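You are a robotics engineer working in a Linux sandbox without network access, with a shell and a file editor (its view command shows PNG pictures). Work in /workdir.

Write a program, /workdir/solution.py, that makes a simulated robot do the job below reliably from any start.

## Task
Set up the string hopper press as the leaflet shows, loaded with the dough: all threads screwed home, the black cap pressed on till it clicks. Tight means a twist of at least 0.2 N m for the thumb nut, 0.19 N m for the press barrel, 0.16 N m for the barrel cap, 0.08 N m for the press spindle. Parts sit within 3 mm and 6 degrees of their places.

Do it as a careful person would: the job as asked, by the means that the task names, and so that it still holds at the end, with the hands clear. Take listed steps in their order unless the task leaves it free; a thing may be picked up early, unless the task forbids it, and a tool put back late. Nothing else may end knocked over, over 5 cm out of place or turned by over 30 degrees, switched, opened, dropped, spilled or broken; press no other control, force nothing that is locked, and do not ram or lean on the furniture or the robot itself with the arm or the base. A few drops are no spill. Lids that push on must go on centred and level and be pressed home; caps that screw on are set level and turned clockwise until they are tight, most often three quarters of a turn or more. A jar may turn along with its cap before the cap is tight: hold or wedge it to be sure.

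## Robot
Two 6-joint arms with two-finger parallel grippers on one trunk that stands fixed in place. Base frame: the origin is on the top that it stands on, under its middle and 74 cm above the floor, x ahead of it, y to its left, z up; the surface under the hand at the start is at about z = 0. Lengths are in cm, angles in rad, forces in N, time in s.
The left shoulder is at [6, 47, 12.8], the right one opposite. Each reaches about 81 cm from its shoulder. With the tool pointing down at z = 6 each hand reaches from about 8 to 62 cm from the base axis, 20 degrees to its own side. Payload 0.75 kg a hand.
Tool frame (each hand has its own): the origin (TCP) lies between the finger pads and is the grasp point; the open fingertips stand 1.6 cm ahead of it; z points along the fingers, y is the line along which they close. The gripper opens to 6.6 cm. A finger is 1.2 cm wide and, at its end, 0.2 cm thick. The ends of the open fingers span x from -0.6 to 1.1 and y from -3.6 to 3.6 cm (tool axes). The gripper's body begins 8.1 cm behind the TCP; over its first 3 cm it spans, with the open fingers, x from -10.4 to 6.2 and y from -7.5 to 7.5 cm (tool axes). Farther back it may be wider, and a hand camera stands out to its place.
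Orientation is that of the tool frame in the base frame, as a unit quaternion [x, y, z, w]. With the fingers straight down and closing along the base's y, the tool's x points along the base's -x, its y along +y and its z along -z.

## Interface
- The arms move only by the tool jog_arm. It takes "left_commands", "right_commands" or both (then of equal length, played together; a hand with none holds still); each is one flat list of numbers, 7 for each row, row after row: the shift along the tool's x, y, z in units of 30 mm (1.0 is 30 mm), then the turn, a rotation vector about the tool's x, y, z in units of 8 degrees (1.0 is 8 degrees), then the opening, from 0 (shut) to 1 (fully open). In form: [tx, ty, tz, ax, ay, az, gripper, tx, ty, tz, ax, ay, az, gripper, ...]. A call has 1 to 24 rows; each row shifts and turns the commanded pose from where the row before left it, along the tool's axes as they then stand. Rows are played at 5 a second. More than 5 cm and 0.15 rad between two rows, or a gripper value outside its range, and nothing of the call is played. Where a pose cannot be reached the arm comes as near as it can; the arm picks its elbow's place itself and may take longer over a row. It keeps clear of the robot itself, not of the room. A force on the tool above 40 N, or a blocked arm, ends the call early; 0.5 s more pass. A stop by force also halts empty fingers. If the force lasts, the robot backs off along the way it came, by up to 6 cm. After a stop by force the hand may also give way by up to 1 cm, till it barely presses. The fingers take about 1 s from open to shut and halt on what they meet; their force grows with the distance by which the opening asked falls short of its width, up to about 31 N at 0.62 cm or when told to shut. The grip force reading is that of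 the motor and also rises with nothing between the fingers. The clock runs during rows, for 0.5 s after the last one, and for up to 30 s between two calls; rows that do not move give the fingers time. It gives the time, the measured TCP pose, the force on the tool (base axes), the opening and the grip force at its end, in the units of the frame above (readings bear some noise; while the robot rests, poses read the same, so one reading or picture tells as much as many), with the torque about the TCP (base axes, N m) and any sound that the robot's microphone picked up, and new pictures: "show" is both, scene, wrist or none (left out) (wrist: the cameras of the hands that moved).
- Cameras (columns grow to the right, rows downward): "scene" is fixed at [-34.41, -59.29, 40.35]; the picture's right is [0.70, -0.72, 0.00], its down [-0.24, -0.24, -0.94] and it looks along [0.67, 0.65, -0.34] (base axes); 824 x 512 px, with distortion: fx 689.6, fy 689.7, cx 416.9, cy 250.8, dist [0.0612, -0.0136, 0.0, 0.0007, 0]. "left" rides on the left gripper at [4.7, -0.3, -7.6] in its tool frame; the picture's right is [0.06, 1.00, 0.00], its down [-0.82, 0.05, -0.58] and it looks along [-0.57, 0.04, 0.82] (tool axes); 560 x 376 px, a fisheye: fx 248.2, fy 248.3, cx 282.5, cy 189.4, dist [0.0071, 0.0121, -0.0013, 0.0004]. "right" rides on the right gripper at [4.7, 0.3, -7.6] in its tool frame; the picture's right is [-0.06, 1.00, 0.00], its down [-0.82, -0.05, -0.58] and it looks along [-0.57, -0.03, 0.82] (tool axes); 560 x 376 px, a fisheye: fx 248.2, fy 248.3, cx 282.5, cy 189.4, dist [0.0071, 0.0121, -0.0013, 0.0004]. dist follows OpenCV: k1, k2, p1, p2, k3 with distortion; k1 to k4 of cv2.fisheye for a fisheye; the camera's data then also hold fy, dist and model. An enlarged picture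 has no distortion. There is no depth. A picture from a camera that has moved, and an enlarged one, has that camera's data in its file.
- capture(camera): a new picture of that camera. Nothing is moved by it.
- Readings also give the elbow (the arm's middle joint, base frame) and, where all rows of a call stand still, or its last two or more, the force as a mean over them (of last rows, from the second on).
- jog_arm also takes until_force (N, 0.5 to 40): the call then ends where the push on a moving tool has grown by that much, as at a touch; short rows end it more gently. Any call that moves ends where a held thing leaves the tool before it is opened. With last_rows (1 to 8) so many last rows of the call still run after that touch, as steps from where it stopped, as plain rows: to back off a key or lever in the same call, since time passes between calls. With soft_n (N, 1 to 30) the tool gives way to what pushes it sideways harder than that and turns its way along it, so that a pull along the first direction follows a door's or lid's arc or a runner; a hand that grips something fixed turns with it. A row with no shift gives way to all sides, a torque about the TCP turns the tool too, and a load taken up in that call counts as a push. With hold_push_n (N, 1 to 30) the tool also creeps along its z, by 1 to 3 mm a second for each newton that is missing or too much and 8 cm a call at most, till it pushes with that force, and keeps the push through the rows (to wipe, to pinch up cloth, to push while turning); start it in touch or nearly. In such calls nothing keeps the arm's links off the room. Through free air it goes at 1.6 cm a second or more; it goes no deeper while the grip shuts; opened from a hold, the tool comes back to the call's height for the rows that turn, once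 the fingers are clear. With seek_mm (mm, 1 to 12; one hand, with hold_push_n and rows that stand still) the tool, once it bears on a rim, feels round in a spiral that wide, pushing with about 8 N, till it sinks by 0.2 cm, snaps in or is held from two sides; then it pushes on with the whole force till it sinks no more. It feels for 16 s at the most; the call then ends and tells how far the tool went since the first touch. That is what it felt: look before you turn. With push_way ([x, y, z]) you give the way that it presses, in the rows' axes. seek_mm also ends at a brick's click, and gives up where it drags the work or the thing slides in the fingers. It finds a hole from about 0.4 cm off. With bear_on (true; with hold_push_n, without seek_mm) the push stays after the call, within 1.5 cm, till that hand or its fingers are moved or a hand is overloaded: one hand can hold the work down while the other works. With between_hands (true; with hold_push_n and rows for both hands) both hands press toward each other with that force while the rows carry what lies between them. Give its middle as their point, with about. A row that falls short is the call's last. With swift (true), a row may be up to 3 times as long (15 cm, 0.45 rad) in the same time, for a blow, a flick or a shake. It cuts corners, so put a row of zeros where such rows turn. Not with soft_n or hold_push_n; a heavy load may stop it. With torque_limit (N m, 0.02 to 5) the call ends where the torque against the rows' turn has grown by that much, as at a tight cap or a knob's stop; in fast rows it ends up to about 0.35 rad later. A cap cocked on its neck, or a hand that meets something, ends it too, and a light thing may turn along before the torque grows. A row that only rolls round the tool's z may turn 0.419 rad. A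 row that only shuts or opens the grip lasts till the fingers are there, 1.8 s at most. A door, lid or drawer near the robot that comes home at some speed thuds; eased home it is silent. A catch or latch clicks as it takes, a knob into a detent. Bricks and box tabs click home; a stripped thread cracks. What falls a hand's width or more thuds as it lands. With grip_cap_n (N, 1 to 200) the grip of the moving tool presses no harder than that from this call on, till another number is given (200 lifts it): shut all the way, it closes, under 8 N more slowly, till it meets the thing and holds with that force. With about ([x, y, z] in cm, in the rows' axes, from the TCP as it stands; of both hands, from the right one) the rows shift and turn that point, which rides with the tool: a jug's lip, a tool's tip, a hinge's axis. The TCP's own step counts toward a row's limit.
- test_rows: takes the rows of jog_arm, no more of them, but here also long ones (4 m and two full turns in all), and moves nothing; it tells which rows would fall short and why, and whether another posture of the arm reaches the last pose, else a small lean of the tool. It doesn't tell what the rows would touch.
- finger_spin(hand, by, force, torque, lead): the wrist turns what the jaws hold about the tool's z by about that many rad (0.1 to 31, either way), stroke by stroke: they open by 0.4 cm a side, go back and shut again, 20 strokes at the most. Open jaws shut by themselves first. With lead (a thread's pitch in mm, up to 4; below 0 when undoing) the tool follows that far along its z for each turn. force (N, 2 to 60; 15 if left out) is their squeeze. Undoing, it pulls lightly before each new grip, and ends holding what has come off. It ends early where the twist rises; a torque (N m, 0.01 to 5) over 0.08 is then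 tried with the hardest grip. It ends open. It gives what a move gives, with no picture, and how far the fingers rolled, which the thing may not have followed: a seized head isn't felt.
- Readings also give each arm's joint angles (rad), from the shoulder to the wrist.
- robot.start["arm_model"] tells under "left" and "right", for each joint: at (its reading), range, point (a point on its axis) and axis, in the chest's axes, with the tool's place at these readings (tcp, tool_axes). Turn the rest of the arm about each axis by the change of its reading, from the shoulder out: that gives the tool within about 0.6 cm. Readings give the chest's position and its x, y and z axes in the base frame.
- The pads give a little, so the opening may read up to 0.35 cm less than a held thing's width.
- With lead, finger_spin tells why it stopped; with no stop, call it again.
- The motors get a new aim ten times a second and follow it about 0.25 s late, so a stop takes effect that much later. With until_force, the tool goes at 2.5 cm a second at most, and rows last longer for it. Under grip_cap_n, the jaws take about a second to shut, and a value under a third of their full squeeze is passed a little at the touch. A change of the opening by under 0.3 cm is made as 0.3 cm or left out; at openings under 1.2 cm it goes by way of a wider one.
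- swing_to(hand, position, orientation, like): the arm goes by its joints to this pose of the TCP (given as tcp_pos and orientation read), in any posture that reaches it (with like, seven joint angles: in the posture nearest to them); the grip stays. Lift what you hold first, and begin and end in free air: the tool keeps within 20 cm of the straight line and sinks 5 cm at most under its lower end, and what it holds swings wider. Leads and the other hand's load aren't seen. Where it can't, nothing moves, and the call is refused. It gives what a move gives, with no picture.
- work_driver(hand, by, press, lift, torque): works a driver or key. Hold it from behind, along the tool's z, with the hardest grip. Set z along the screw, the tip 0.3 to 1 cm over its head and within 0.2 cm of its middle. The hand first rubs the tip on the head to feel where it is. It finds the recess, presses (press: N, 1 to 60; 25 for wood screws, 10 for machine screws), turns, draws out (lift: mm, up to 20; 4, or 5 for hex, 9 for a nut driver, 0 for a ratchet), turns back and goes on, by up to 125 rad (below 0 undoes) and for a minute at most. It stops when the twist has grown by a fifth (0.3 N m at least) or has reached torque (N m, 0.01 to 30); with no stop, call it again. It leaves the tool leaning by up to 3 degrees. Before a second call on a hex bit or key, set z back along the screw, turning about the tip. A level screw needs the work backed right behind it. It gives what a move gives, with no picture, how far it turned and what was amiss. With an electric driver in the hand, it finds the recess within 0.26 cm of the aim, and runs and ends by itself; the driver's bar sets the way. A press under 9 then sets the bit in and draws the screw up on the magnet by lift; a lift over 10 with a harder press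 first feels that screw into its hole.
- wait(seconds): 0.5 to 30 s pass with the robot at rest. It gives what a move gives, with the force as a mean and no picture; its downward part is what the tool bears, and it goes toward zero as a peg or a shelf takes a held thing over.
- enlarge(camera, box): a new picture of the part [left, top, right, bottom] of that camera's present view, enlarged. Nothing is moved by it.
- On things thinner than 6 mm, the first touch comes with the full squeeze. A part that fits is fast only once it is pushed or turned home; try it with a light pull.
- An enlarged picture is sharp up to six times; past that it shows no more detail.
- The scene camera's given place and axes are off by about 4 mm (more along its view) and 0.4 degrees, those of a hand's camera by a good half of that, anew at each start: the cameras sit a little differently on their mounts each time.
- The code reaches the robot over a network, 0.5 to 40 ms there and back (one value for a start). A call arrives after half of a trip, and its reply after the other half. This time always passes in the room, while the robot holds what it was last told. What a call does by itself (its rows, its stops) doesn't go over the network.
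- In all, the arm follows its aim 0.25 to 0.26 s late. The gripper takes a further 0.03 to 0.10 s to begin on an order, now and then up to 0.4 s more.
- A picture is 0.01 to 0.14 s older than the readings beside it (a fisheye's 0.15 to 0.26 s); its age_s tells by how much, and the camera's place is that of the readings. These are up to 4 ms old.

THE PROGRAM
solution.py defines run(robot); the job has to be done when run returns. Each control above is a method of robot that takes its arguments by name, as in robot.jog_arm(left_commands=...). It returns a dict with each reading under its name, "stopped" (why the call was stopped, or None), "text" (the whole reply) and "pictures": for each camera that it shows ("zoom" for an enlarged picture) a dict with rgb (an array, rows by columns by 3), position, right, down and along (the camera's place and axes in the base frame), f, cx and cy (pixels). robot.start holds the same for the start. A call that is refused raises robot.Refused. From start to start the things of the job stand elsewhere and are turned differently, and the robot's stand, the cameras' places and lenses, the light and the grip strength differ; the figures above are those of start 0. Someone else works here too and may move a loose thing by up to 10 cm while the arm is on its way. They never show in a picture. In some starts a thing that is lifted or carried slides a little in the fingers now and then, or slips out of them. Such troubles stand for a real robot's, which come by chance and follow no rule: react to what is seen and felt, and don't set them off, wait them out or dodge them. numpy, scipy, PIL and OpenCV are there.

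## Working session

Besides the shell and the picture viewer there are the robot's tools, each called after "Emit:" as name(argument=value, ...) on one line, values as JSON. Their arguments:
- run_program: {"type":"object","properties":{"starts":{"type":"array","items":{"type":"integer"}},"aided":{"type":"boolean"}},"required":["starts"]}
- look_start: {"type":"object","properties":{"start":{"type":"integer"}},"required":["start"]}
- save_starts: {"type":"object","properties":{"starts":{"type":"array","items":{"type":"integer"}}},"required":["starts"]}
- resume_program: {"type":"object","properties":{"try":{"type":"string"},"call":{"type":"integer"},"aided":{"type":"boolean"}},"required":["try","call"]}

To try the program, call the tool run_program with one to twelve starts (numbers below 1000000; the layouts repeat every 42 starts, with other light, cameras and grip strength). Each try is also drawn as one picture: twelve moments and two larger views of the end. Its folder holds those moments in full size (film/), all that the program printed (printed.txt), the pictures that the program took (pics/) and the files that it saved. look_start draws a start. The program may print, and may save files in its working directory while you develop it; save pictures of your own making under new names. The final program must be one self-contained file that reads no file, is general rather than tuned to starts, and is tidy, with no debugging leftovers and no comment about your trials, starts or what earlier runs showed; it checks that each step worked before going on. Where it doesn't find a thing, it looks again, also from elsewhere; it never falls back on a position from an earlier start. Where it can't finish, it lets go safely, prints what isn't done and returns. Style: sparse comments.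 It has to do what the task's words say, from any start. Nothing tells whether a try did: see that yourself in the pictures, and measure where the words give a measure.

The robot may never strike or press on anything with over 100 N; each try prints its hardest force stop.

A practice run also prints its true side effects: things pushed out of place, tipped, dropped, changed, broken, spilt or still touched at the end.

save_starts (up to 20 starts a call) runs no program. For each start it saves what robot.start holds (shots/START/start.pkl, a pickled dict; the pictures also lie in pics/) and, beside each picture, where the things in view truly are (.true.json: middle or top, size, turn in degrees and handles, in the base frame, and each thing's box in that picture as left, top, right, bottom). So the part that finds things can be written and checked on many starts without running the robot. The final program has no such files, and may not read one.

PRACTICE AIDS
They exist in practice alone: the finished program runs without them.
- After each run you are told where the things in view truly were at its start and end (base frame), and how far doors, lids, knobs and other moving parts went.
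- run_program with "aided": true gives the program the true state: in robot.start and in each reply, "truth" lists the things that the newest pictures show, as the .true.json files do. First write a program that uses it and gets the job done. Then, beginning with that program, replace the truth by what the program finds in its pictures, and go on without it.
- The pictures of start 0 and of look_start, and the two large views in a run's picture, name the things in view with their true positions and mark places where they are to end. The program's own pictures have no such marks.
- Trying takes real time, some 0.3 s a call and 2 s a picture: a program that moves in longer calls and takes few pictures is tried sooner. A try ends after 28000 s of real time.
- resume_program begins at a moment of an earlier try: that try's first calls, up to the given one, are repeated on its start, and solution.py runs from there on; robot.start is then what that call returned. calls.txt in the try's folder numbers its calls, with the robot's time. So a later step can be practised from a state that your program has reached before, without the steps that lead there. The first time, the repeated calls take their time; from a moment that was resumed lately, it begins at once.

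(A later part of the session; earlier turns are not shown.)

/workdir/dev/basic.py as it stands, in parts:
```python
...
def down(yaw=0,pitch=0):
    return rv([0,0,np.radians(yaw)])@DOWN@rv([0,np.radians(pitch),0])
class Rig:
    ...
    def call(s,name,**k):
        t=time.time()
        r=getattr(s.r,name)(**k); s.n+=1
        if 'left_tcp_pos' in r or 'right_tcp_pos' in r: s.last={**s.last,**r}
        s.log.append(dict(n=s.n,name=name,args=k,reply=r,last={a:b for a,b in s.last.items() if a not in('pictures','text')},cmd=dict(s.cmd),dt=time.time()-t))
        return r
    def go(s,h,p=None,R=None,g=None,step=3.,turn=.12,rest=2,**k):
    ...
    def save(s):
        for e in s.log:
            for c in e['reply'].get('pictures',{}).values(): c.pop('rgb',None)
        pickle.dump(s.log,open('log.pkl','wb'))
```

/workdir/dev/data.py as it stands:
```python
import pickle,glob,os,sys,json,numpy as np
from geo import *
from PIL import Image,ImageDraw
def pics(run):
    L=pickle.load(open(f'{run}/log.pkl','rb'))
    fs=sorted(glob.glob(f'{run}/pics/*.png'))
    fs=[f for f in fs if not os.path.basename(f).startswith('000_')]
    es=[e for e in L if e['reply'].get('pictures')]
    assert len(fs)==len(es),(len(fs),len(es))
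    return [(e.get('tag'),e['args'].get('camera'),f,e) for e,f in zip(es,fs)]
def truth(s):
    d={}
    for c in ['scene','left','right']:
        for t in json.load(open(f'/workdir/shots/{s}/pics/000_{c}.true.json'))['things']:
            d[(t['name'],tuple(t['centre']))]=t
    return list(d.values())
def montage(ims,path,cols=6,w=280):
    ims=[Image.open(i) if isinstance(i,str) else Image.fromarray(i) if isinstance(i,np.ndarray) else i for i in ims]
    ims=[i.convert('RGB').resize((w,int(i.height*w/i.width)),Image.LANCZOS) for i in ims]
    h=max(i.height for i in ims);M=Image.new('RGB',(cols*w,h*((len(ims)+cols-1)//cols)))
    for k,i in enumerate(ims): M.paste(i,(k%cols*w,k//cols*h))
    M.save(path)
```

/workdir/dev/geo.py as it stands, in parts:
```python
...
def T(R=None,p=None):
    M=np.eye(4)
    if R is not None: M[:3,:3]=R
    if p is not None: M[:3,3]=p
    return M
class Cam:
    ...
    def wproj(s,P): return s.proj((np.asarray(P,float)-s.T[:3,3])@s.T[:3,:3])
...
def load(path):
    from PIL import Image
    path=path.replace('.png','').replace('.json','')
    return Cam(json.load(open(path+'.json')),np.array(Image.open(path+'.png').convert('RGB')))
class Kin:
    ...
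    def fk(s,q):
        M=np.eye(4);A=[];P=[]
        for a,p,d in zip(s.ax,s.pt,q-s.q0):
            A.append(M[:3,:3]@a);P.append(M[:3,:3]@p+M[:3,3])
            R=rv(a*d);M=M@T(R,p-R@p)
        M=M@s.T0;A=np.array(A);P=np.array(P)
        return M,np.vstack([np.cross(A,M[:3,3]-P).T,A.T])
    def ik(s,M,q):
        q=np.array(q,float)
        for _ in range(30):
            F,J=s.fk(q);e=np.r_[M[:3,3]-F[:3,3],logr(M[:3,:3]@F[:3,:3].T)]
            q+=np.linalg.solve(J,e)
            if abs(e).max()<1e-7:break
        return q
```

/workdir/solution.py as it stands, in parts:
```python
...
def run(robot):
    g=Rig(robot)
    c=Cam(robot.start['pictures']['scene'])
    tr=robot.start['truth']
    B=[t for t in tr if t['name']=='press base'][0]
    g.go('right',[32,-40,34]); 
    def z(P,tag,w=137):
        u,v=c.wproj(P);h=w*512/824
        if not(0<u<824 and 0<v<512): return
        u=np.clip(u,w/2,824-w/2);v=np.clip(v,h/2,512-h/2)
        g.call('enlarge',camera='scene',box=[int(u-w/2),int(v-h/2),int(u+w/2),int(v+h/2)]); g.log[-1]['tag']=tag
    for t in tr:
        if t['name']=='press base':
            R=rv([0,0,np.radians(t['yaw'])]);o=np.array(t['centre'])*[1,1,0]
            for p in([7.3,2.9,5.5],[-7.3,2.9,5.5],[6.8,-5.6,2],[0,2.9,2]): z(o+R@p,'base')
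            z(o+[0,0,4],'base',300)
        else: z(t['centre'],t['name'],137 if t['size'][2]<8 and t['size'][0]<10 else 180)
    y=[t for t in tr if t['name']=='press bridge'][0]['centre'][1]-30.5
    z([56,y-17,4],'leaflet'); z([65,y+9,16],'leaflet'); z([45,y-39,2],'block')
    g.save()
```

View /tmp/a.png

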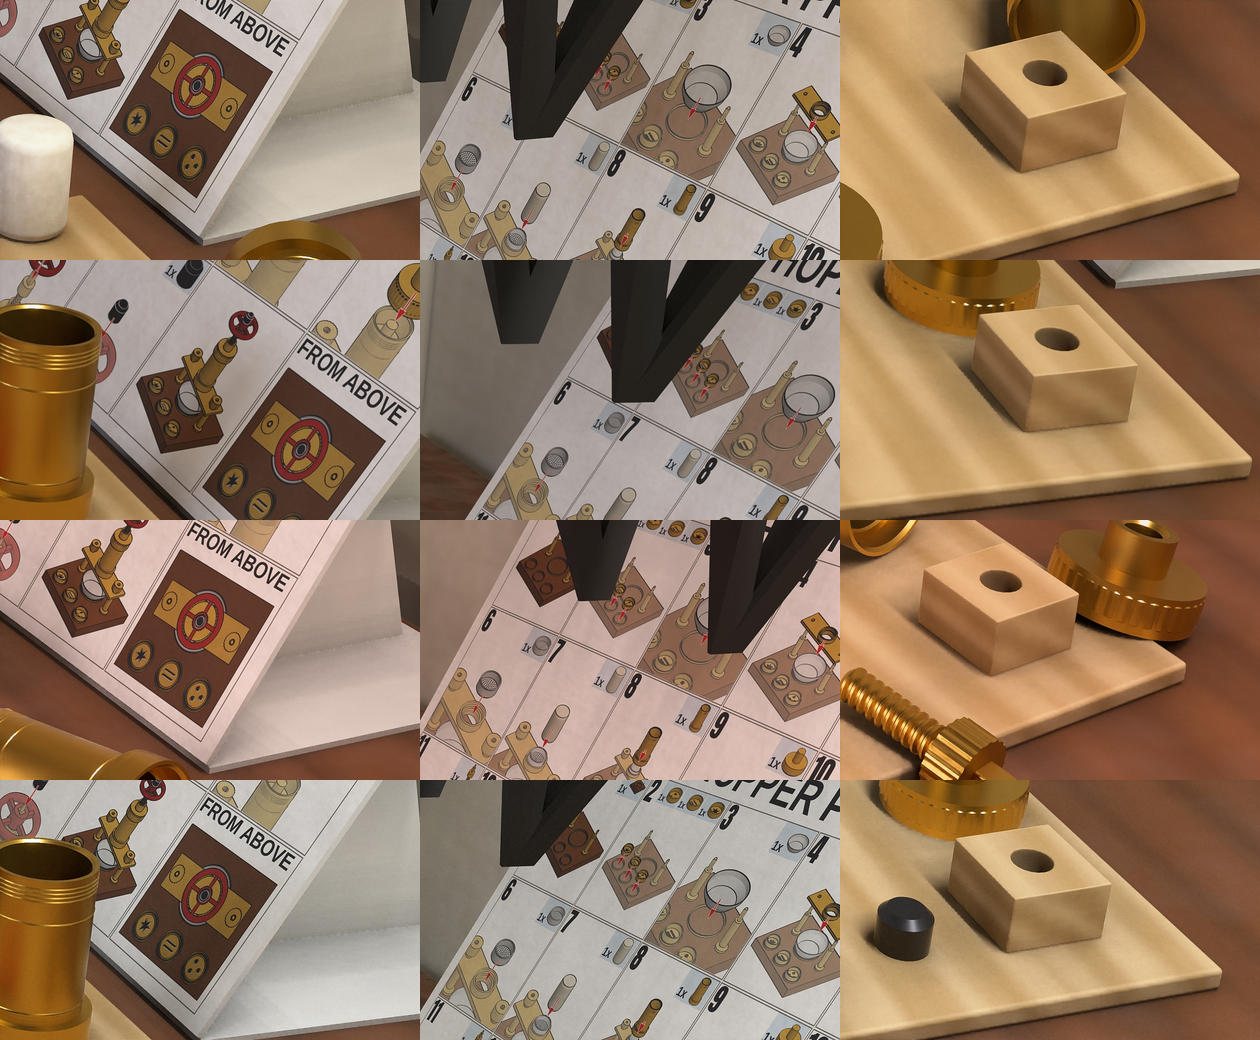

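```bash
cd /workdir
cd dev; python3 - <<'EOF'
from data import *
def crop(s,n,k=0,half=5,dz=0):
    t=[t for t in truth(s) if t['name']==n][k]
    f=[f for g,h,f,e in pics(f'../runs/008_start{s}') if g==n]
    best=None
    for ff in f:
        c=load(ff);P=np.array(t['centre']);uv=c.wproj(P);d=np.linalg.norm(uv-[412,256])
        if best is None or d<best[0]: best=(d,c,P)
    _,c,P=best
    z=(P-c.T[:3,3])/np.linalg.norm(P-c.T[:3,3]);x=np.cross(z,[0,0,1]);x/=np.linalg.norm(x);y=np.cross(z,x)
    g=np.linspace(-half,half,500);X,Y=np.meshgrid(g,g)
    uv=c.wproj(P+X[...,None]*x+Y[...,None]*y).astype('f4')
    im=cv2.remap(c.rgb,uv[...,0],uv[...,1],cv2.INTER_CUBIC)
    for v in np.arange(-int(half),int(half)+1):
        p=int((v+half)/(2*half)*499);cv2.line(im,(p,0),(p,10),(0,255,255));cv2.line(im,(0,p),(10,p),(0,255,255))
    cv2.putText(im,f'{n} el{np.degrees(np.arcsin(-z[2])):.0f} +-{half}',(15,490),0,.6,(255,255,255),1)
    return im
montage([crop(17,'press barrel'),crop(16,'press barrel'),crop(17,'barrel cap',half=4),crop(16,'press spindle'),crop(17,'press piston',half=3),crop(17,'hand wheel'),crop(17,'press bridge',half=10),crop(8,'steel saucer',half=6),crop(16,'thumb nut',1,half=3)],'/tmp/a.png',3,500)
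EOF
```

```text
(no output)
```

View /tmp/a.png

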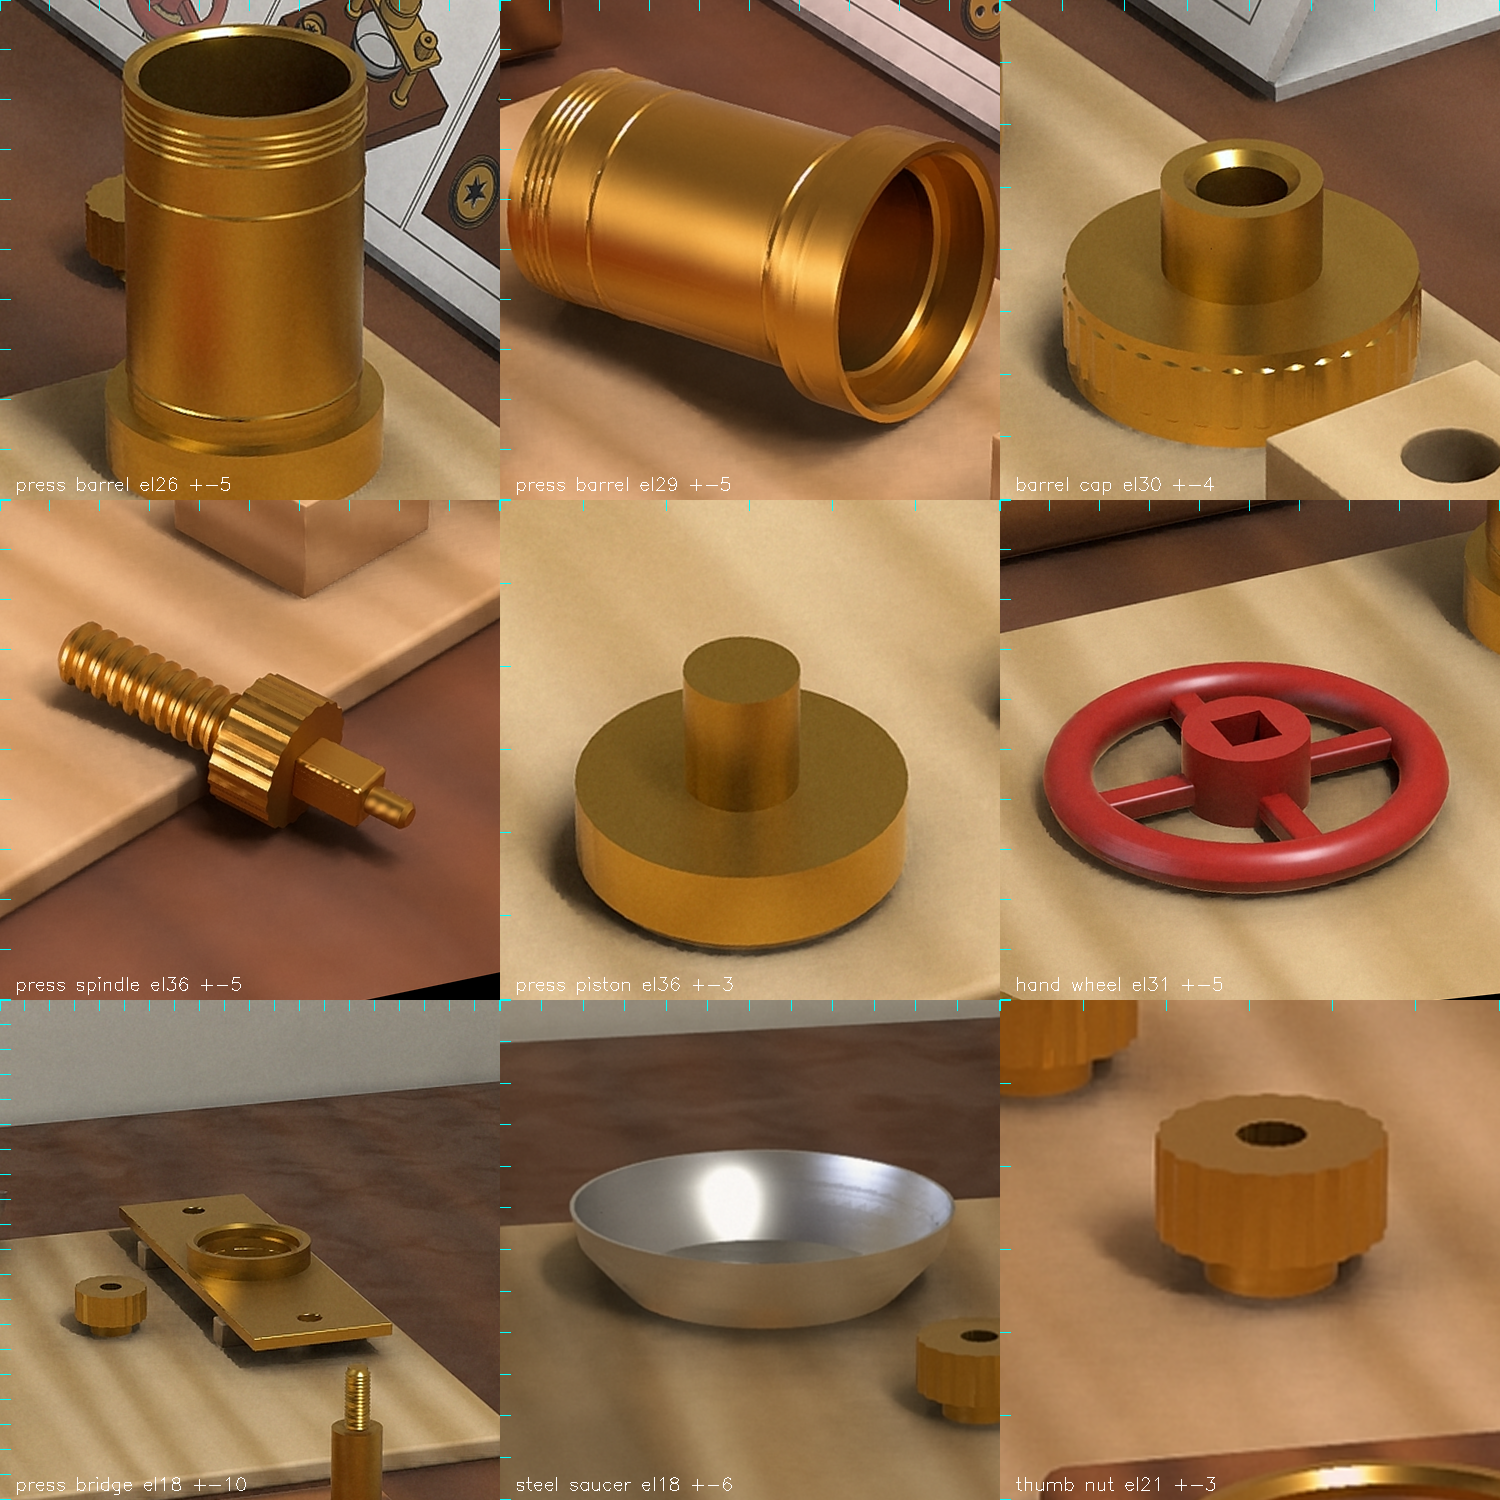

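```bash
cd /workdir
cd dev; python3 - <<'EOF'
from data import *
np.set_printoptions(precision=1,suppress=True,linewidth=200)
for s,h in((8,'left'),(14,'left'),(7,'left'),(1,'right'),(19,'right')):
    st=pickle.load(open(f'/workdir/shots/{s}/start.pkl','rb'))
    K=Kin(st['arm_model'][h],np.array([0,0,12.8]))
    L=pickle.load(open(f'/workdir/runs/005_start{s}/log.pkl','rb'));qp=K.q0;D=[]
    for e in L:
        if e['name']!='jog_arm' or h+'_commands' not in e['args']: continue
        if 'out of reach' in e['reply']['text'] or e['reply']['stopped']: break
        l=e['last'];q=np.array(l[h+'_joint angles'])[[0,1,3,4,5,6]]
        M=T(Rot.from_quat(l[h+'_orientation']).as_matrix(),l[h+'_tcp_pos'])
        qc=K.ik(T(e['cmd'][h][1],e['cmd'][h][0]),q);qr=K.ik(M,q)
        D.append((qc-qr,qr-qp,qr,np.hypot(M[0,3]-6,abs(47*(1 if h=='left' else -1)-M[1,3]))));qp=qr
    print(s,h)
    for j in range(6):
        P=[(round(d[3]),round(d[0][j]*1000)) for d in D if d[1][j]>.03];N=[(round(d[3]),round(d[0][j]*1000)) for d in D if d[1][j]<-.03]
        print('  j',j,'+',sorted(P),'-',sorted(N))
EOF
```

```text
8 left
  j 0 + [(21, 15), (24, 8), (34, 10), (44, 9), (48, 3), (50, 4), (50, 6)] - [(27, 14), (27, 14), (29, 5), (29, 5), (35, 2), (38, 5), (41, 7), (48, -1)]
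  j 1 + [(29, 22), (34, 15), (38, 13), (44, 15), (50, -8)] - [(21, 1), (24, -9), (27, -7), (29, -18), (35, -24), (41, -5), (48, -30), (50, -31)]
  j 2 + [(21, -4), (24, 2), (27, -2), (29, 3), (35, 8), (41, 2), (48, 11), (48, 12), (50, 11)] - [(27, -16), (29, -21), (34, 0), (38, -11), (44, -9), (49, -6), (50, 33)]
  j 3 + [(21, -1), (50, -3)] - [(29, -12), (50, -3)]
  j 4 + [(21, 9), (27, 15), (29, 14), (38, 11), (44, 6), (49, 2)] - [(27, 4), (35, -5), (41, -1), (50, -7)]
  j 5 + [(21, 14), (27, 21), (48, 6), (49, 7), (50, -3)] - [(27, 16), (29, 8), (38, 3), (41, 17), (48, 0), (50, 2)]
14 left
  j 0 + [(21, 7)] - [(27, -2), (29, 2), (38, 7)]
  j 1 + [(29, 18), (38, 10)] - [(21, -12), (27, -16)]
  j 2 + [(21, 10), (27, 3)] - [(29, -11), (38, -3)]
  j 3 + [(21, 3)] - [(29, -8)]
  j 4 + [(21, 4), (27, 6), (29, 4), (38, 2)] - []
  j 5 + [(21, 8)] - [(27, -5), (29, 2), (38, 6)]
7 left
  j 0 + [(19, 0), (21, 10), (21, 12), (27, -1), (41, 5), (46, 3), (47, 1), (47, 2)] - [(27, 6), (27, 10), (28, 6), (29, 5), (35, 0), (38, 2), (41, 3), (45, -3)]
  j 1 + [(27, 17), (29, 11), (38, 6), (47, 10)] - [(19, -3), (21, -10), (21, -7), (27, -9), (27, 21), (28, -23), (35, -17), (41, 8), (46, -29), (47, -28)]
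  j 2 + [(19, 0), (21, 5), (21, 6), (27, 1), (28, 7), (35, 5), (41, -10), (41, -8), (45, 10), (46, 11), (47, 10)] - [(27, -18), (27, -13), (29, -3), (38, 2), (47, -4), (47, -1)]
  j 3 + [(21, 1), (47, 0)] - [(29, -9), (47, 3)]
  j 4 + [(21, 2), (27, 13), (29, -2), (38, -4), (47, 0)] - [(27, 1), (35, -3), (41, -2), (47, -9), (47, -4)]
  j 5 + [(21, 12), (27, 16), (46, 6), (47, 0), (47, 3)] - [(27, 8), (29, 4), (38, -1), (41, 10), (45, -6), (47, -5)]
1 right
  j 0 + [(21, -5)] - [(27, -4), (29, -3), (38, -4)]
  j 1 + [(29, -2), (38, -8)] - [(21, -23), (27, -20)]
  j 2 + [(21, 5), (27, 6)] - [(29, -9), (38, 0)]
  j 3 + [(21, 1)] - [(29, -2)]
  j 4 + [(21, 5), (29, 7), (38, 0)] - [(27, -5)]
  j 5 + [(21, -2)] - [(27, -4), (29, 2), (38, -3)]
19 right
  j 0 + [(21, -2)] - [(27, -5), (29, -5), (38, -2)]
  j 1 + [(29, 0), (38, -1)] - [(21, -21), (27, -12)]
  j 2 + [(21, 5)] - [(29, -6), (38, -2)]
  j 3 + [(21, 8)] - [(29, 0)]
  j 4 + [(21, 9), (27, 7), (29, 6), (38, 3)] - []
  j 5 + [(21, -10)] - [(27, -11), (29, -8), (38, -6)]
```

```bash
cd /workdir; cat > /tmp/main.py <<'EOF'
import sys; sys.path.insert(0,'/workdir/dev')
from geo import Cam,T,Kin
def run(robot):
    g=Rig(robot)
    K={h:Kin(robot.start['arm_model'][h],np.array([0,0,12.8])) for h in('left','right')}
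    def sw(h,p,R):
        r=g.call('swing_to',hand=h,position=[float(x) for x in p],orientation=[float(x) for x in Rot.from_matrix(R).as_quat()],like=g.last[h+'_joint angles']); g.cmd[h]=(np.array(p,float),R)
        g.log[-1]['cmd']=dict(g.cmd)
    def q_of(h): return np.array(g.last[h+'_joint angles'])[[0,1,3,4,5,6]]
    def goq(h,qc,**k):
        M=K[h].fk(qc)[0]; g.go(h,M[:3,3],M[:3,:3],**k)
    def cap(h,tag): g.call('capture',camera=h); g.log[-1]['tag']=tag
    def zoom(h,b,tag): g.call('enlarge',camera=h,box=b); g.log[-1]['tag']=tag
    tr=robot.start['truth']
    B=np.array([t for t in tr if t['name']=='press base'][0]['centre'])*[1,1,0]
    s=int(os.getcwd().split('start')[-1])
    sw('left',[34,30,22],down(-20)); sw('right',[34,-30,22],down(20))
    for h,sg in(('left',1),('right',-1)):
        sw(h,[30,26*sg,13],down(0))
        for gap in(1,.5,.2):
            g.go(h,g=gap,rest=0); cap(h,'finger'); zoom(h,[150,80,410,340],'finger')
        g.go(h,g=1,rest=0)
        near=(B[1]>0)==(sg>0)
        for d,yaw,pit in [([-3,0,14],-45,0),([-3,0,14],0,0),([-3,0,14],-100,0),([-3,0,14],-150,0),([-3,0,14],60,0),([-8,4,20],-45,0),([-8,4,13],-45,-20),([-10,6,13],-45,15),([-2,-3,13],-45,-25),([-10,5,24],-40,0),([-12,0,12],0,0)]:
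            p=B+np.array(d)*[1,sg,1];R=down(yaw*sg,pit)
            if np.linalg.norm(p-20*R[:,2]-[6,47*sg,12.8])>58.5: continue
            try: sw(h,p,R)
            except robot.Refused as e: print('refused',e); continue
            zoom(h,[90,0,470,300],'base')
        sw(h,[30,30*sg,22],down(-20*sg))
    if s==0:
      h='left'
      for p in([28,5,16],[30,30,14]):
        sw(h,p,down(-45)); g.log[-1]['tag']='id0'
        q0=K[h].ik(T(g.cmd[h][1],g.cmd[h][0]),q_of(h))
        w=np.array([.4,1,.6,.5,.5,.5])/1000
        for a in [10,20,30,40,43,46,49,39,29,19,9,-1,-11,-21,-31,-34,-37,20,23,26,-30,-33]:
            goq(h,q0+w*a,rest=1); g.log[-1]['tag']='id'
        for k in range(2): g.call('wait',seconds=3); g.log[-1]['tag']='id'
        goq(h,q0,rest=1); g.log[-1]['tag']='id'
        for k in range(2): g.call('wait',seconds=3); g.log[-1]['tag']='id'
    if s==8:
      c=Cam(robot.start['pictures']['scene']);P=np.array([34,-22,15.])
      a=np.degrees(np.arctan2(*(P-c.T[:3,3])[[1,0]]))
      for y in(a,a-90,a-180):
        sw('right',P,down(y)); u,v=c.wproj(P+[0,0,8])
        zoom('scene',[int(u-200),int(max(0,v-130)),int(u+200),int(v+120)],'hand')
    g.save()
EOF
cat dev/basic.py /tmp/main.py > solution.py
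```

```text
(no output)
```

Emit:
run_program(starts=[0,8,19], aided=true)

```text
start 0: the program ran to its end; ended at 117 s after 112 calls; force stops 0; side effects: none; picture: runs/009_start0/film.png
truly, at the start (base frame, cm): press base middle [29.8, 6.9, 4.5], turned -94.0 degrees; steel saucer middle [35.3, 46.9, 1.9], turned -170.0 degrees; press bridge middle [46.0, 37.5, 2.6], turned -90.0 degrees; steel disc middle [27.2, -33.9, 1.5], turned 85.0 degrees; star disc middle [5.6, 30.9, 0.6], turned 0.0 degrees; ribbon disc middle [13.3, 21.5, 0.6], turned 101.0 degrees; noodle disc middle [26.4, 32.4, 1.5], turned -112.0 degrees; dough roll middle [36.8, -25.1, 3.3], turned 2.0 degrees; press piston middle [38.2, -35.7, 2.1], turned 51.0 degrees; hand wheel middle [35.2, -16.5, 1.7], turned -90.0 degrees; thumb nut middle [33.5, 31.5, 1.8], turned 90.0 degrees; thumb nut middle [42.7, 25.1, 1.8], turned -3.0 degrees; press barrel middle [44.4, -14.0, 3.6], turned 49.0 degrees; barrel cap middle [51.2, -23.2, 2.4], turned 133.0 degrees; press spindle middle [20.2, -31.5, 2.1], turned -166.0 degrees; wheel cap middle [19.5, -22.2, 1.2], turned -180.0 degrees
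truly, at the end (base frame, cm): press base middle [29.8, 6.9, 4.5], turned -94.0 degrees; steel saucer middle [35.3, 46.9, 1.9], turned -170.0 degrees; press bridge middle [46.0, 37.5, 2.6], turned -90.0 degrees; steel disc middle [27.2, -33.9, 1.5], turned 85.0 degrees; star disc middle [5.6, 30.9, 0.6], turned 0.0 degrees; ribbon disc middle [13.3, 21.5, 0.6], turned 101.0 degrees; noodle disc middle [26.4, 32.4, 1.5], turned -112.0 degrees; dough roll middle [36.8, -25.1, 3.3], turned 2.0 degrees; press piston middle [38.2, -35.7, 2.1], turned 51.0 degrees; hand wheel middle [35.2, -16.5, 1.7], turned -90.0 degrees; thumb nut middle [33.5, 31.5, 1.8], turned 90.0 degrees; thumb nut middle [42.7, 25.1, 1.8], turned -3.0 degrees; press barrel middle [44.4, -14.0, 3.6], turned 49.0 degrees; barrel cap middle [51.2, -23.2, 2.4], turned 133.0 degrees; press spindle middle [20.2, -31.5, 2.1], turned -166.0 degrees; wheel cap middle [19.5, -22.2, 1.2], turned -180.0 degrees

start 8: the program ran to its end; ended at 48 s after 60 calls; force stops 0; side effects: none; picture: runs/009_start8/film.png
truly, at the start (base frame, cm): press base middle [33.7, 6.1, 4.5], turned -90.0 degrees; steel saucer middle [34.5, 42.0, 1.9], turned -90.0 degrees; press bridge middle [46.0, 37.5, 2.6], turned -90.0 degrees; steel disc middle [19.6, -24.4, 1.2], turned -107.0 degrees; star disc middle [13.8, 34.2, 0.6], turned 85.0 degrees; ribbon disc middle [15.9, 25.2, 0.6], turned 68.0 degrees; noodle disc middle [28.9, 21.9, 1.5], turned -163.0 degrees; dough roll middle [33.9, -22.7, 3.3], turned -105.0 degrees; press piston middle [24.5, -36.3, 1.9], turned 34.0 degrees; hand wheel middle [36.4, -13.6, 1.7], turned 171.0 degrees; thumb nut middle [37.4, 32.0, 1.8], turned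 -152.0 degrees; thumb nut middle [40.3, 18.5, 1.4], turned 1.0 degrees; press barrel middle [45.3, -12.7, 5.2], turned 90.0 degrees; barrel cap middle [45.2, -23.6, 2.6], turned 128.0 degrees; press spindle middle [13.3, -19.0, 1.3], turned 28.0 degrees; wheel cap middle [33.2, -32.1, 1.7], turned 93.0 degrees
truly, at the end (base frame, cm): press base middle [33.7, 6.1, 4.5], turned -90.0 degrees; steel saucer middle [34.5, 42.0, 1.9], turned -90.0 degrees; press bridge middle [46.0, 37.5, 2.6], turned -90.0 degrees; steel disc middle [19.6, -24.4, 1.2], turned -107.0 degrees; star disc middle [13.8, 34.2, 0.6], turned 85.0 degrees; ribbon disc middle [15.9, 25.2, 0.6], turned 68.0 degrees; noodle disc middle [28.9, 21.9, 1.5], turned -163.0 degrees; dough roll middle [33.9, -22.7, 3.3], turned -105.0 degrees; press piston middle [24.5, -36.3, 1.9], turned 34.0 degrees; hand wheel middle [36.4, -13.6, 1.7], turned 171.0 degrees; thumb nut middle [37.4, 32.0, 1.8], turned -152.0 degrees; thumb nut middle [40.3, 18.5, 1.4], turned 1.0 degrees; press barrel middle [45.3, -12.7, 5.2], turned 90.0 degrees; barrel cap middle [45.2, -23.6, 2.6], turned 128.0 degrees; press spindle middle [13.3, -19.0, 1.3], turned 28.0 degrees; wheel cap middle [33.2, -32.1, 1.7], turned 93.0 degrees

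start 19: the program ran to its end; ended at 57 s after 70 calls; force stops 0; side effects: none; picture: runs/009_start19/film.png
truly, at the start (base frame, cm): press base middle [30.7, -2.3, 4.5], turned -177.0 degrees; steel saucer middle [34.4, 38.9, 1.7], turned 81.0 degrees; press bridge middle [46.0, 27.5, 2.6], turned -90.0 degrees; steel disc middle [33.9, -44.3, 1.5], turned -75.0 degrees; star disc middle [10.3, 14.7, 0.6], turned 123.0 degrees; ribbon disc middle [27.6, 23.2, 1.5], turned -159.0 degrees; noodle disc middle [10.3, 24.7, 0.6], turned 125.0 degrees; dough roll middle [36.5, -18.3, 3.3], turned 83.0 degrees; press piston middle [22.4, -31.7, 2.3], turned -180.0 degrees; hand wheel middle [35.2, -26.5, 1.7], turned -90.0 degrees; thumb nut middle [24.2, 38.9, 1.2], turned -113.0 degrees; thumb nut middle [46.9, 11.6, 1.8], turned 21.0 degrees; press barrel middle [47.6, -7.6, 2.7], turned -101.0 degrees; barrel cap middle [45.3, -31.5, 2.6], turned 90.0 degrees; press spindle middle [25.2, -25.1, 2.2], turned 49.0 degrees; wheel cap middle [29.0, -36.6, 1.7], turned 106.0 degrees
truly, at the end (base frame, cm): press base middle [30.6, -2.3, 4.5], turned -177.0 degrees; steel saucer middle [34.4, 38.9, 1.7], turned 81.0 degrees; press bridge middle [46.0, 27.5, 2.6], turned -90.0 degrees; steel disc middle [33.9, -44.3, 1.5], turned -75.0 degrees; star disc middle [10.3, 14.7, 0.6], turned 123.0 degrees; ribbon disc middle [27.6, 23.2, 1.5], turned -159.0 degrees; noodle disc middle [10.3, 24.7, 0.6], turned 125.0 degrees; dough roll middle [36.5, -18.3, 3.3], turned 83.0 degrees; press piston middle [22.4, -31.7, 2.3], turned -180.0 degrees; hand wheel middle [35.2, -26.5, 1.7], turned -90.0 degrees; thumb nut middle [24.2, 38.9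, 1.2], turned -113.0 degrees; thumb nut middle [46.9, 11.6, 1.8], turned 21.0 degrees; press barrel middle [47.6, -7.6, 2.7], turned -101.0 degrees; barrel cap middle [45.3, -31.5, 2.6], turned 90.0 degrees; press spindle middle [25.2, -25.1, 2.2], turned 49.0 degrees; wheel cap middle [29.0, -36.6, 1.7], turned 106.0 degrees
```

```bash
cd /workdir/dev; python3 - <<'EOF'
from data import *
np.set_printoptions(precision=1,suppress=True,linewidth=200)
h='left'
st=pickle.load(open(f'/workdir/shots/0/start.pkl','rb'))
K=Kin(st['arm_model'][h],np.array([0,0,12.8]))
L=pickle.load(open(f'/workdir/runs/009_start0/log.pkl','rb'))
for e in L:
    if e.get('tag','')[:2]!='id': continue
    l=e['last'];q=np.array(l[h+'_joint angles'])[[0,1,3,4,5,6]]
    M=T(Rot.from_quat(l[h+'_orientation']).as_matrix(),l[h+'_tcp_pos'])
    qc=K.ik(T(e['cmd'][h][1],e['cmd'][h][0]),q);qr=K.ik(M,q)
    if e['tag']=='id0': q0=qc
    print(e['name'][:2],'c %3.0f'%((qc-q0)[1]*1000),'q',(qr-q0)[:5]*1000,'u',(qc-qr)[:5]*1000,l[h+'_ft_force'])
montage([f for t,h,f,e in pics('../runs/009_start8') if t=='hand'],'/tmp/a.png',2,824)
EOF
```

```text
sw c   0 q [-2.   1.1 18.8 -0.5  1.4] u [  2.   -1.1 -18.8   0.5  -1.4] [-4.9, 10.2, -3.1]
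jo c  10 q [-0.3 12.3 12.9  4.4  5. ] u [ 4.3 -2.3 -6.9  0.6 -0. ] [-1.0, 2.5, 1.3]
jo c  20 q [ 4.9 21.  18.8  6.2  4.8] u [ 3.1 -1.  -6.8  3.8  5.2] [1.4, -1.5, 3.3]
jo c  30 q [ 7.9 32.2 20.5 12.1  7.9] u [ 4.1 -2.2 -2.5  2.9  7.1] [0.8, -1.0, 2.4]
jo c  40 q [13.8 46.6 26.4 17.1 20.5] u [ 2.2 -6.6 -2.4  2.9 -0.5] [-1.2, 4.7, 0.5]
jo c  43 q [13.1 47.4 29.  19.6 20.2] u [ 4.1 -4.4 -3.2  1.9  1.3] [3.4, -3.2, 3.0]
jo c  46 q [16.2 49.6 32.1 18.6 18.8] u [ 2.2 -3.6 -4.5  4.4  4.2] [-1.0, 3.3, 0.8]
jo c  49 q [17.8 49.9 33.9 23.  18.5] u [ 1.8 -0.9 -4.5  1.5  6. ] [0.7, -2.4, 3.0]
jo c  39 q [16.8 51.4 30.2 21.1 22.1] u [ -1.2 -12.4  -6.8  -1.6  -2.6] [1.2, -1.6, 1.3]
jo c  29 q [13.  51.1 28.1 17.2 14.2] u [ -1.4 -22.1 -10.7  -2.7   0.3] [0.6, -1.1, -0.4]
jo c  19 q [ 9.1 51.  23.7 14.5 13.1] u [ -1.5 -32.  -12.3  -5.   -3.6] [-2.4, 4.3, -3.5]
jo c   9 q [ 5.9 50.7 16.9  6.7  5.4] u [ -2.3 -41.7 -11.5  -2.2  -0.9] [0.6, -1.7, -3.4]
jo c  -1 q [ 1.  45.8 10.9  4.5  4.8] u [ -1.4 -46.8 -11.5  -5.   -5.3] [-1.1, -0.1, -4.4]
jo c -11 q [-2.7 37.6  1.4  0.2  5.1] u [ -1.7 -48.6  -8.   -5.7 -10.6] [-0.1, -0.9, -4.0]
jo c -21 q [ -5.8  25.2  -2.9 -10.4  -3.4] u [ -2.6 -46.2  -9.7  -0.1  -7.1] [0.0, 0.0, -3.5]
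jo c -31 q [-10.2  16.4  -9.3 -12.6  -9.7] u [ -2.2 -47.4  -9.3  -2.9  -5.8] [-0.6, -0.1, -5.3]
jo c -34 q [-13.3  10.1 -11.6 -11.  -15.3] u [ -0.3 -44.1  -8.8  -6.   -1.7] [2.0, -4.9, -1.4]
jo c -37 q [-14.1   9.1 -13.  -12.3 -14.5] u [ -0.7 -46.1  -9.2  -6.2  -4. ] [0.2, -0.4, -5.1]
jo c  20 q [ 5.3 25.4  9.   6.2 10.1] u [ 2.7 -5.4  3.   3.8 -0.1] [0.4, 0.5, 2.9]
jo c  23 q [ 6.4 24.8 16.8  8.6  8.7] u [ 2.8 -1.8 -3.   2.9  2.8] [1.9, -1.6, 3.5]
jo c  26 q [ 7.7 26.8 18.7 11.3  7.8] u [ 2.7 -0.8 -3.1  1.7  5.2] [1.9, -1.9, 5.1]
jo c -30 q [-11.7  15.6  -6.1  -8.8  -7.6] u [ -0.3 -45.6 -11.9  -6.2  -7.4] [0.0, -0.6, -3.7]
jo c -33 q [-12.   13.5 -11.1 -14.8 -11.1] u [ -1.2 -46.5  -8.7  -1.7  -5.4] [1.2, -3.2, -3.4]
wa c -33 q [-12.1  12.  -14.6 -15.7 -10.4] u [ -1.1 -45.   -5.2  -0.8  -6.1] [2.5, -3.5, -2.6]
wa c -33 q [-12.2  10.6 -17.3 -16.7 -10.7] u [ -1.  -43.6  -2.5   0.2  -5.8] [2.3, -3.4, -1.7]
jo c  -0 q [-2.9  8.5  0.2 -4.4 -7.7] u [ 2.9 -8.5 -0.2  4.4  7.7] [1.6, -2.9, 3.0]
wa c  -0 q [-1.5 10.   1.2 -6.2 -6. ] u [  1.5 -10.   -1.2   6.2   6. ] [0.2, -1.5, 2.0]
wa c  -0 q [-2.  10.3  2.7 -3.6 -4.8] u [  2.  -10.3  -2.7   3.6   4.8] [0.5, -0.2, 1.4]
sw c   0 q [ 2.7 29.7 -3.4 -1.6  2.7] u [ -2.7 -29.7   3.4   1.6  -2.7] [7.0, -6.4, 1.3]
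jo c  10 q [ 3.  27.6  4.7 -0.2  2.6] u [  1.  -17.6   1.3   5.2   2.4] [5.1, -1.9, 1.2]
jo c  20 q [ 6.2 26.5 12.6  8.5  4.3] u [ 1.8 -6.5 -0.6  1.5  5.7] [2.9, -1.5, 1.0]
jo c  30 q [10.1 30.3 14.  12.4 12.6] u [ 1.9 -0.3  4.   2.6  2.4] [1.5, -0.2, 2.4]
jo c  40 q [13.5 41.3 21.  17.  20.2] u [ 2.5 -1.3  3.   3.  -0.2] [-0.3, 1.1, 1.8]
jo c  43 q [14.4 42.  21.8 17.5 20.6] u [2.8 1.  4.  4.  0.9] [0.5, 0.0, 3.3]
jo c  46 q [16.5 46.1 25.  21.4 18.7] u [ 1.9 -0.1  2.6  1.6  4.3] [-0.4, 0.4, 2.7]
jo c  49 q [20.5 46.2 29.5 20.8 18.4] u [-0.9  2.8 -0.1  3.7  6.1] [1.9, -0.5, 3.8]
jo c  39 q [14.8 46.6 29.2 22.7 19.9] u [ 0.8 -7.6 -5.8 -3.2 -0.4] [-1.1, 0.3, -0.4]
jo c  29 q [11.3 46.7 28.8 21.4 16.4] u [  0.3 -17.7 -11.4  -6.9  -1.9] [0.4, -1.2, -1.5]
jo c  19 q [10.7 46.8 27.4 13.  11.3] u [ -3.1 -27.8 -16.   -3.5  -1.8] [-0.8, -0.4, -4.5]
jo c   9 q [ 8.  39.1 20.   5.8  7.5] u [ -4.4 -30.1 -14.6  -1.3  -3. ] [-0.1, 0.0, -5.3]
jo c  -1 q [ 0.7 27.7 12.7  2.   4.3] u [ -1.1 -28.7 -13.3  -2.5  -4.8] [1.5, -1.7, -3.6]
jo c -11 q [-1.1 17.9 10.1 -2.7 -2.9] u [ -3.3 -28.9 -16.7  -2.8  -2.6] [-0.3, -1.0, -5.0]
jo c -21 q [-5.   8.2 -0.7 -8.7 -7.7] u [ -3.4 -29.2 -11.9  -1.8  -2.8] [1.3, -1.2, -3.7]
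jo c -31 q [-11.   -3.   -4.8 -12.7 -10. ] u [ -1.4 -28.  -13.8  -2.8  -5.5] [-0.5, -0.9, -5.0]
jo c -34 q [-11.6  -8.1  -6.7 -17.3 -14.4] u [ -2.  -25.9 -13.7   0.3  -2.6] [-0.7, -1.4, -4.3]
jo c -37 q [-13.8  -9.3  -8.9 -16.1 -15.4] u [ -1.  -27.7 -13.3  -2.4  -3.1] [0.3, -0.4, -4.7]
jo c  20 q [ 2.7 16.5 11.8 10.6  6.3] u [ 5.3  3.5  0.2 -0.6  3.7] [1.4, 0.5, 2.7]
jo c  23 q [ 7.2 20.2 13.8 10.3  6.9] u [2.  2.8 0.  1.2 4.6] [0.2, 0.4, 2.5]
jo c  26 q [11.3 20.2 18.6  9.4  6.4] u [-0.9  5.8 -3.   3.6  6.6] [2.2, 0.7, 3.5]
jo c -30 q [ -9.9  -2.   -2.  -12.2 -11.9] u [ -2.1 -28.  -16.   -2.8  -3.1] [0.2, -0.7, -4.7]
jo c -33 q [-11.   -2.4  -7.1 -13.5 -12.3] u [ -2.2 -30.6 -12.7  -3.   -4.2] [0.3, -0.6, -4.9]
wa c -33 q [-12.9  -3.8 -10.2 -12.3 -12.2] u [ -0.3 -29.2  -9.6  -4.2  -4.3] [1.4, -0.7, -4.2]
wa c -33 q [-12.5  -5.6 -12.1 -13.2 -12.4] u [ -0.7 -27.4  -7.7  -3.3  -4.1] [0.0, -1.1, -3.1]
jo c   0 q [-4.1 -3.5 -0.9 -2.3 -5.3] u [4.1 3.5 0.9 2.3 5.3] [1.9, 0.7, 3.9]
wa c   0 q [-2.7 -1.3  0.3 -3.  -2.5] u [ 2.7  1.3 -0.3  3.   2.5] [-0.4, -0.3, 1.3]
wa c   0 q [-3.6 -0.6  2.3 -0.5 -3.7] u [ 3.6  0.6 -2.3  0.5  3.7] [-0.4, -0.5, 2.1]
```

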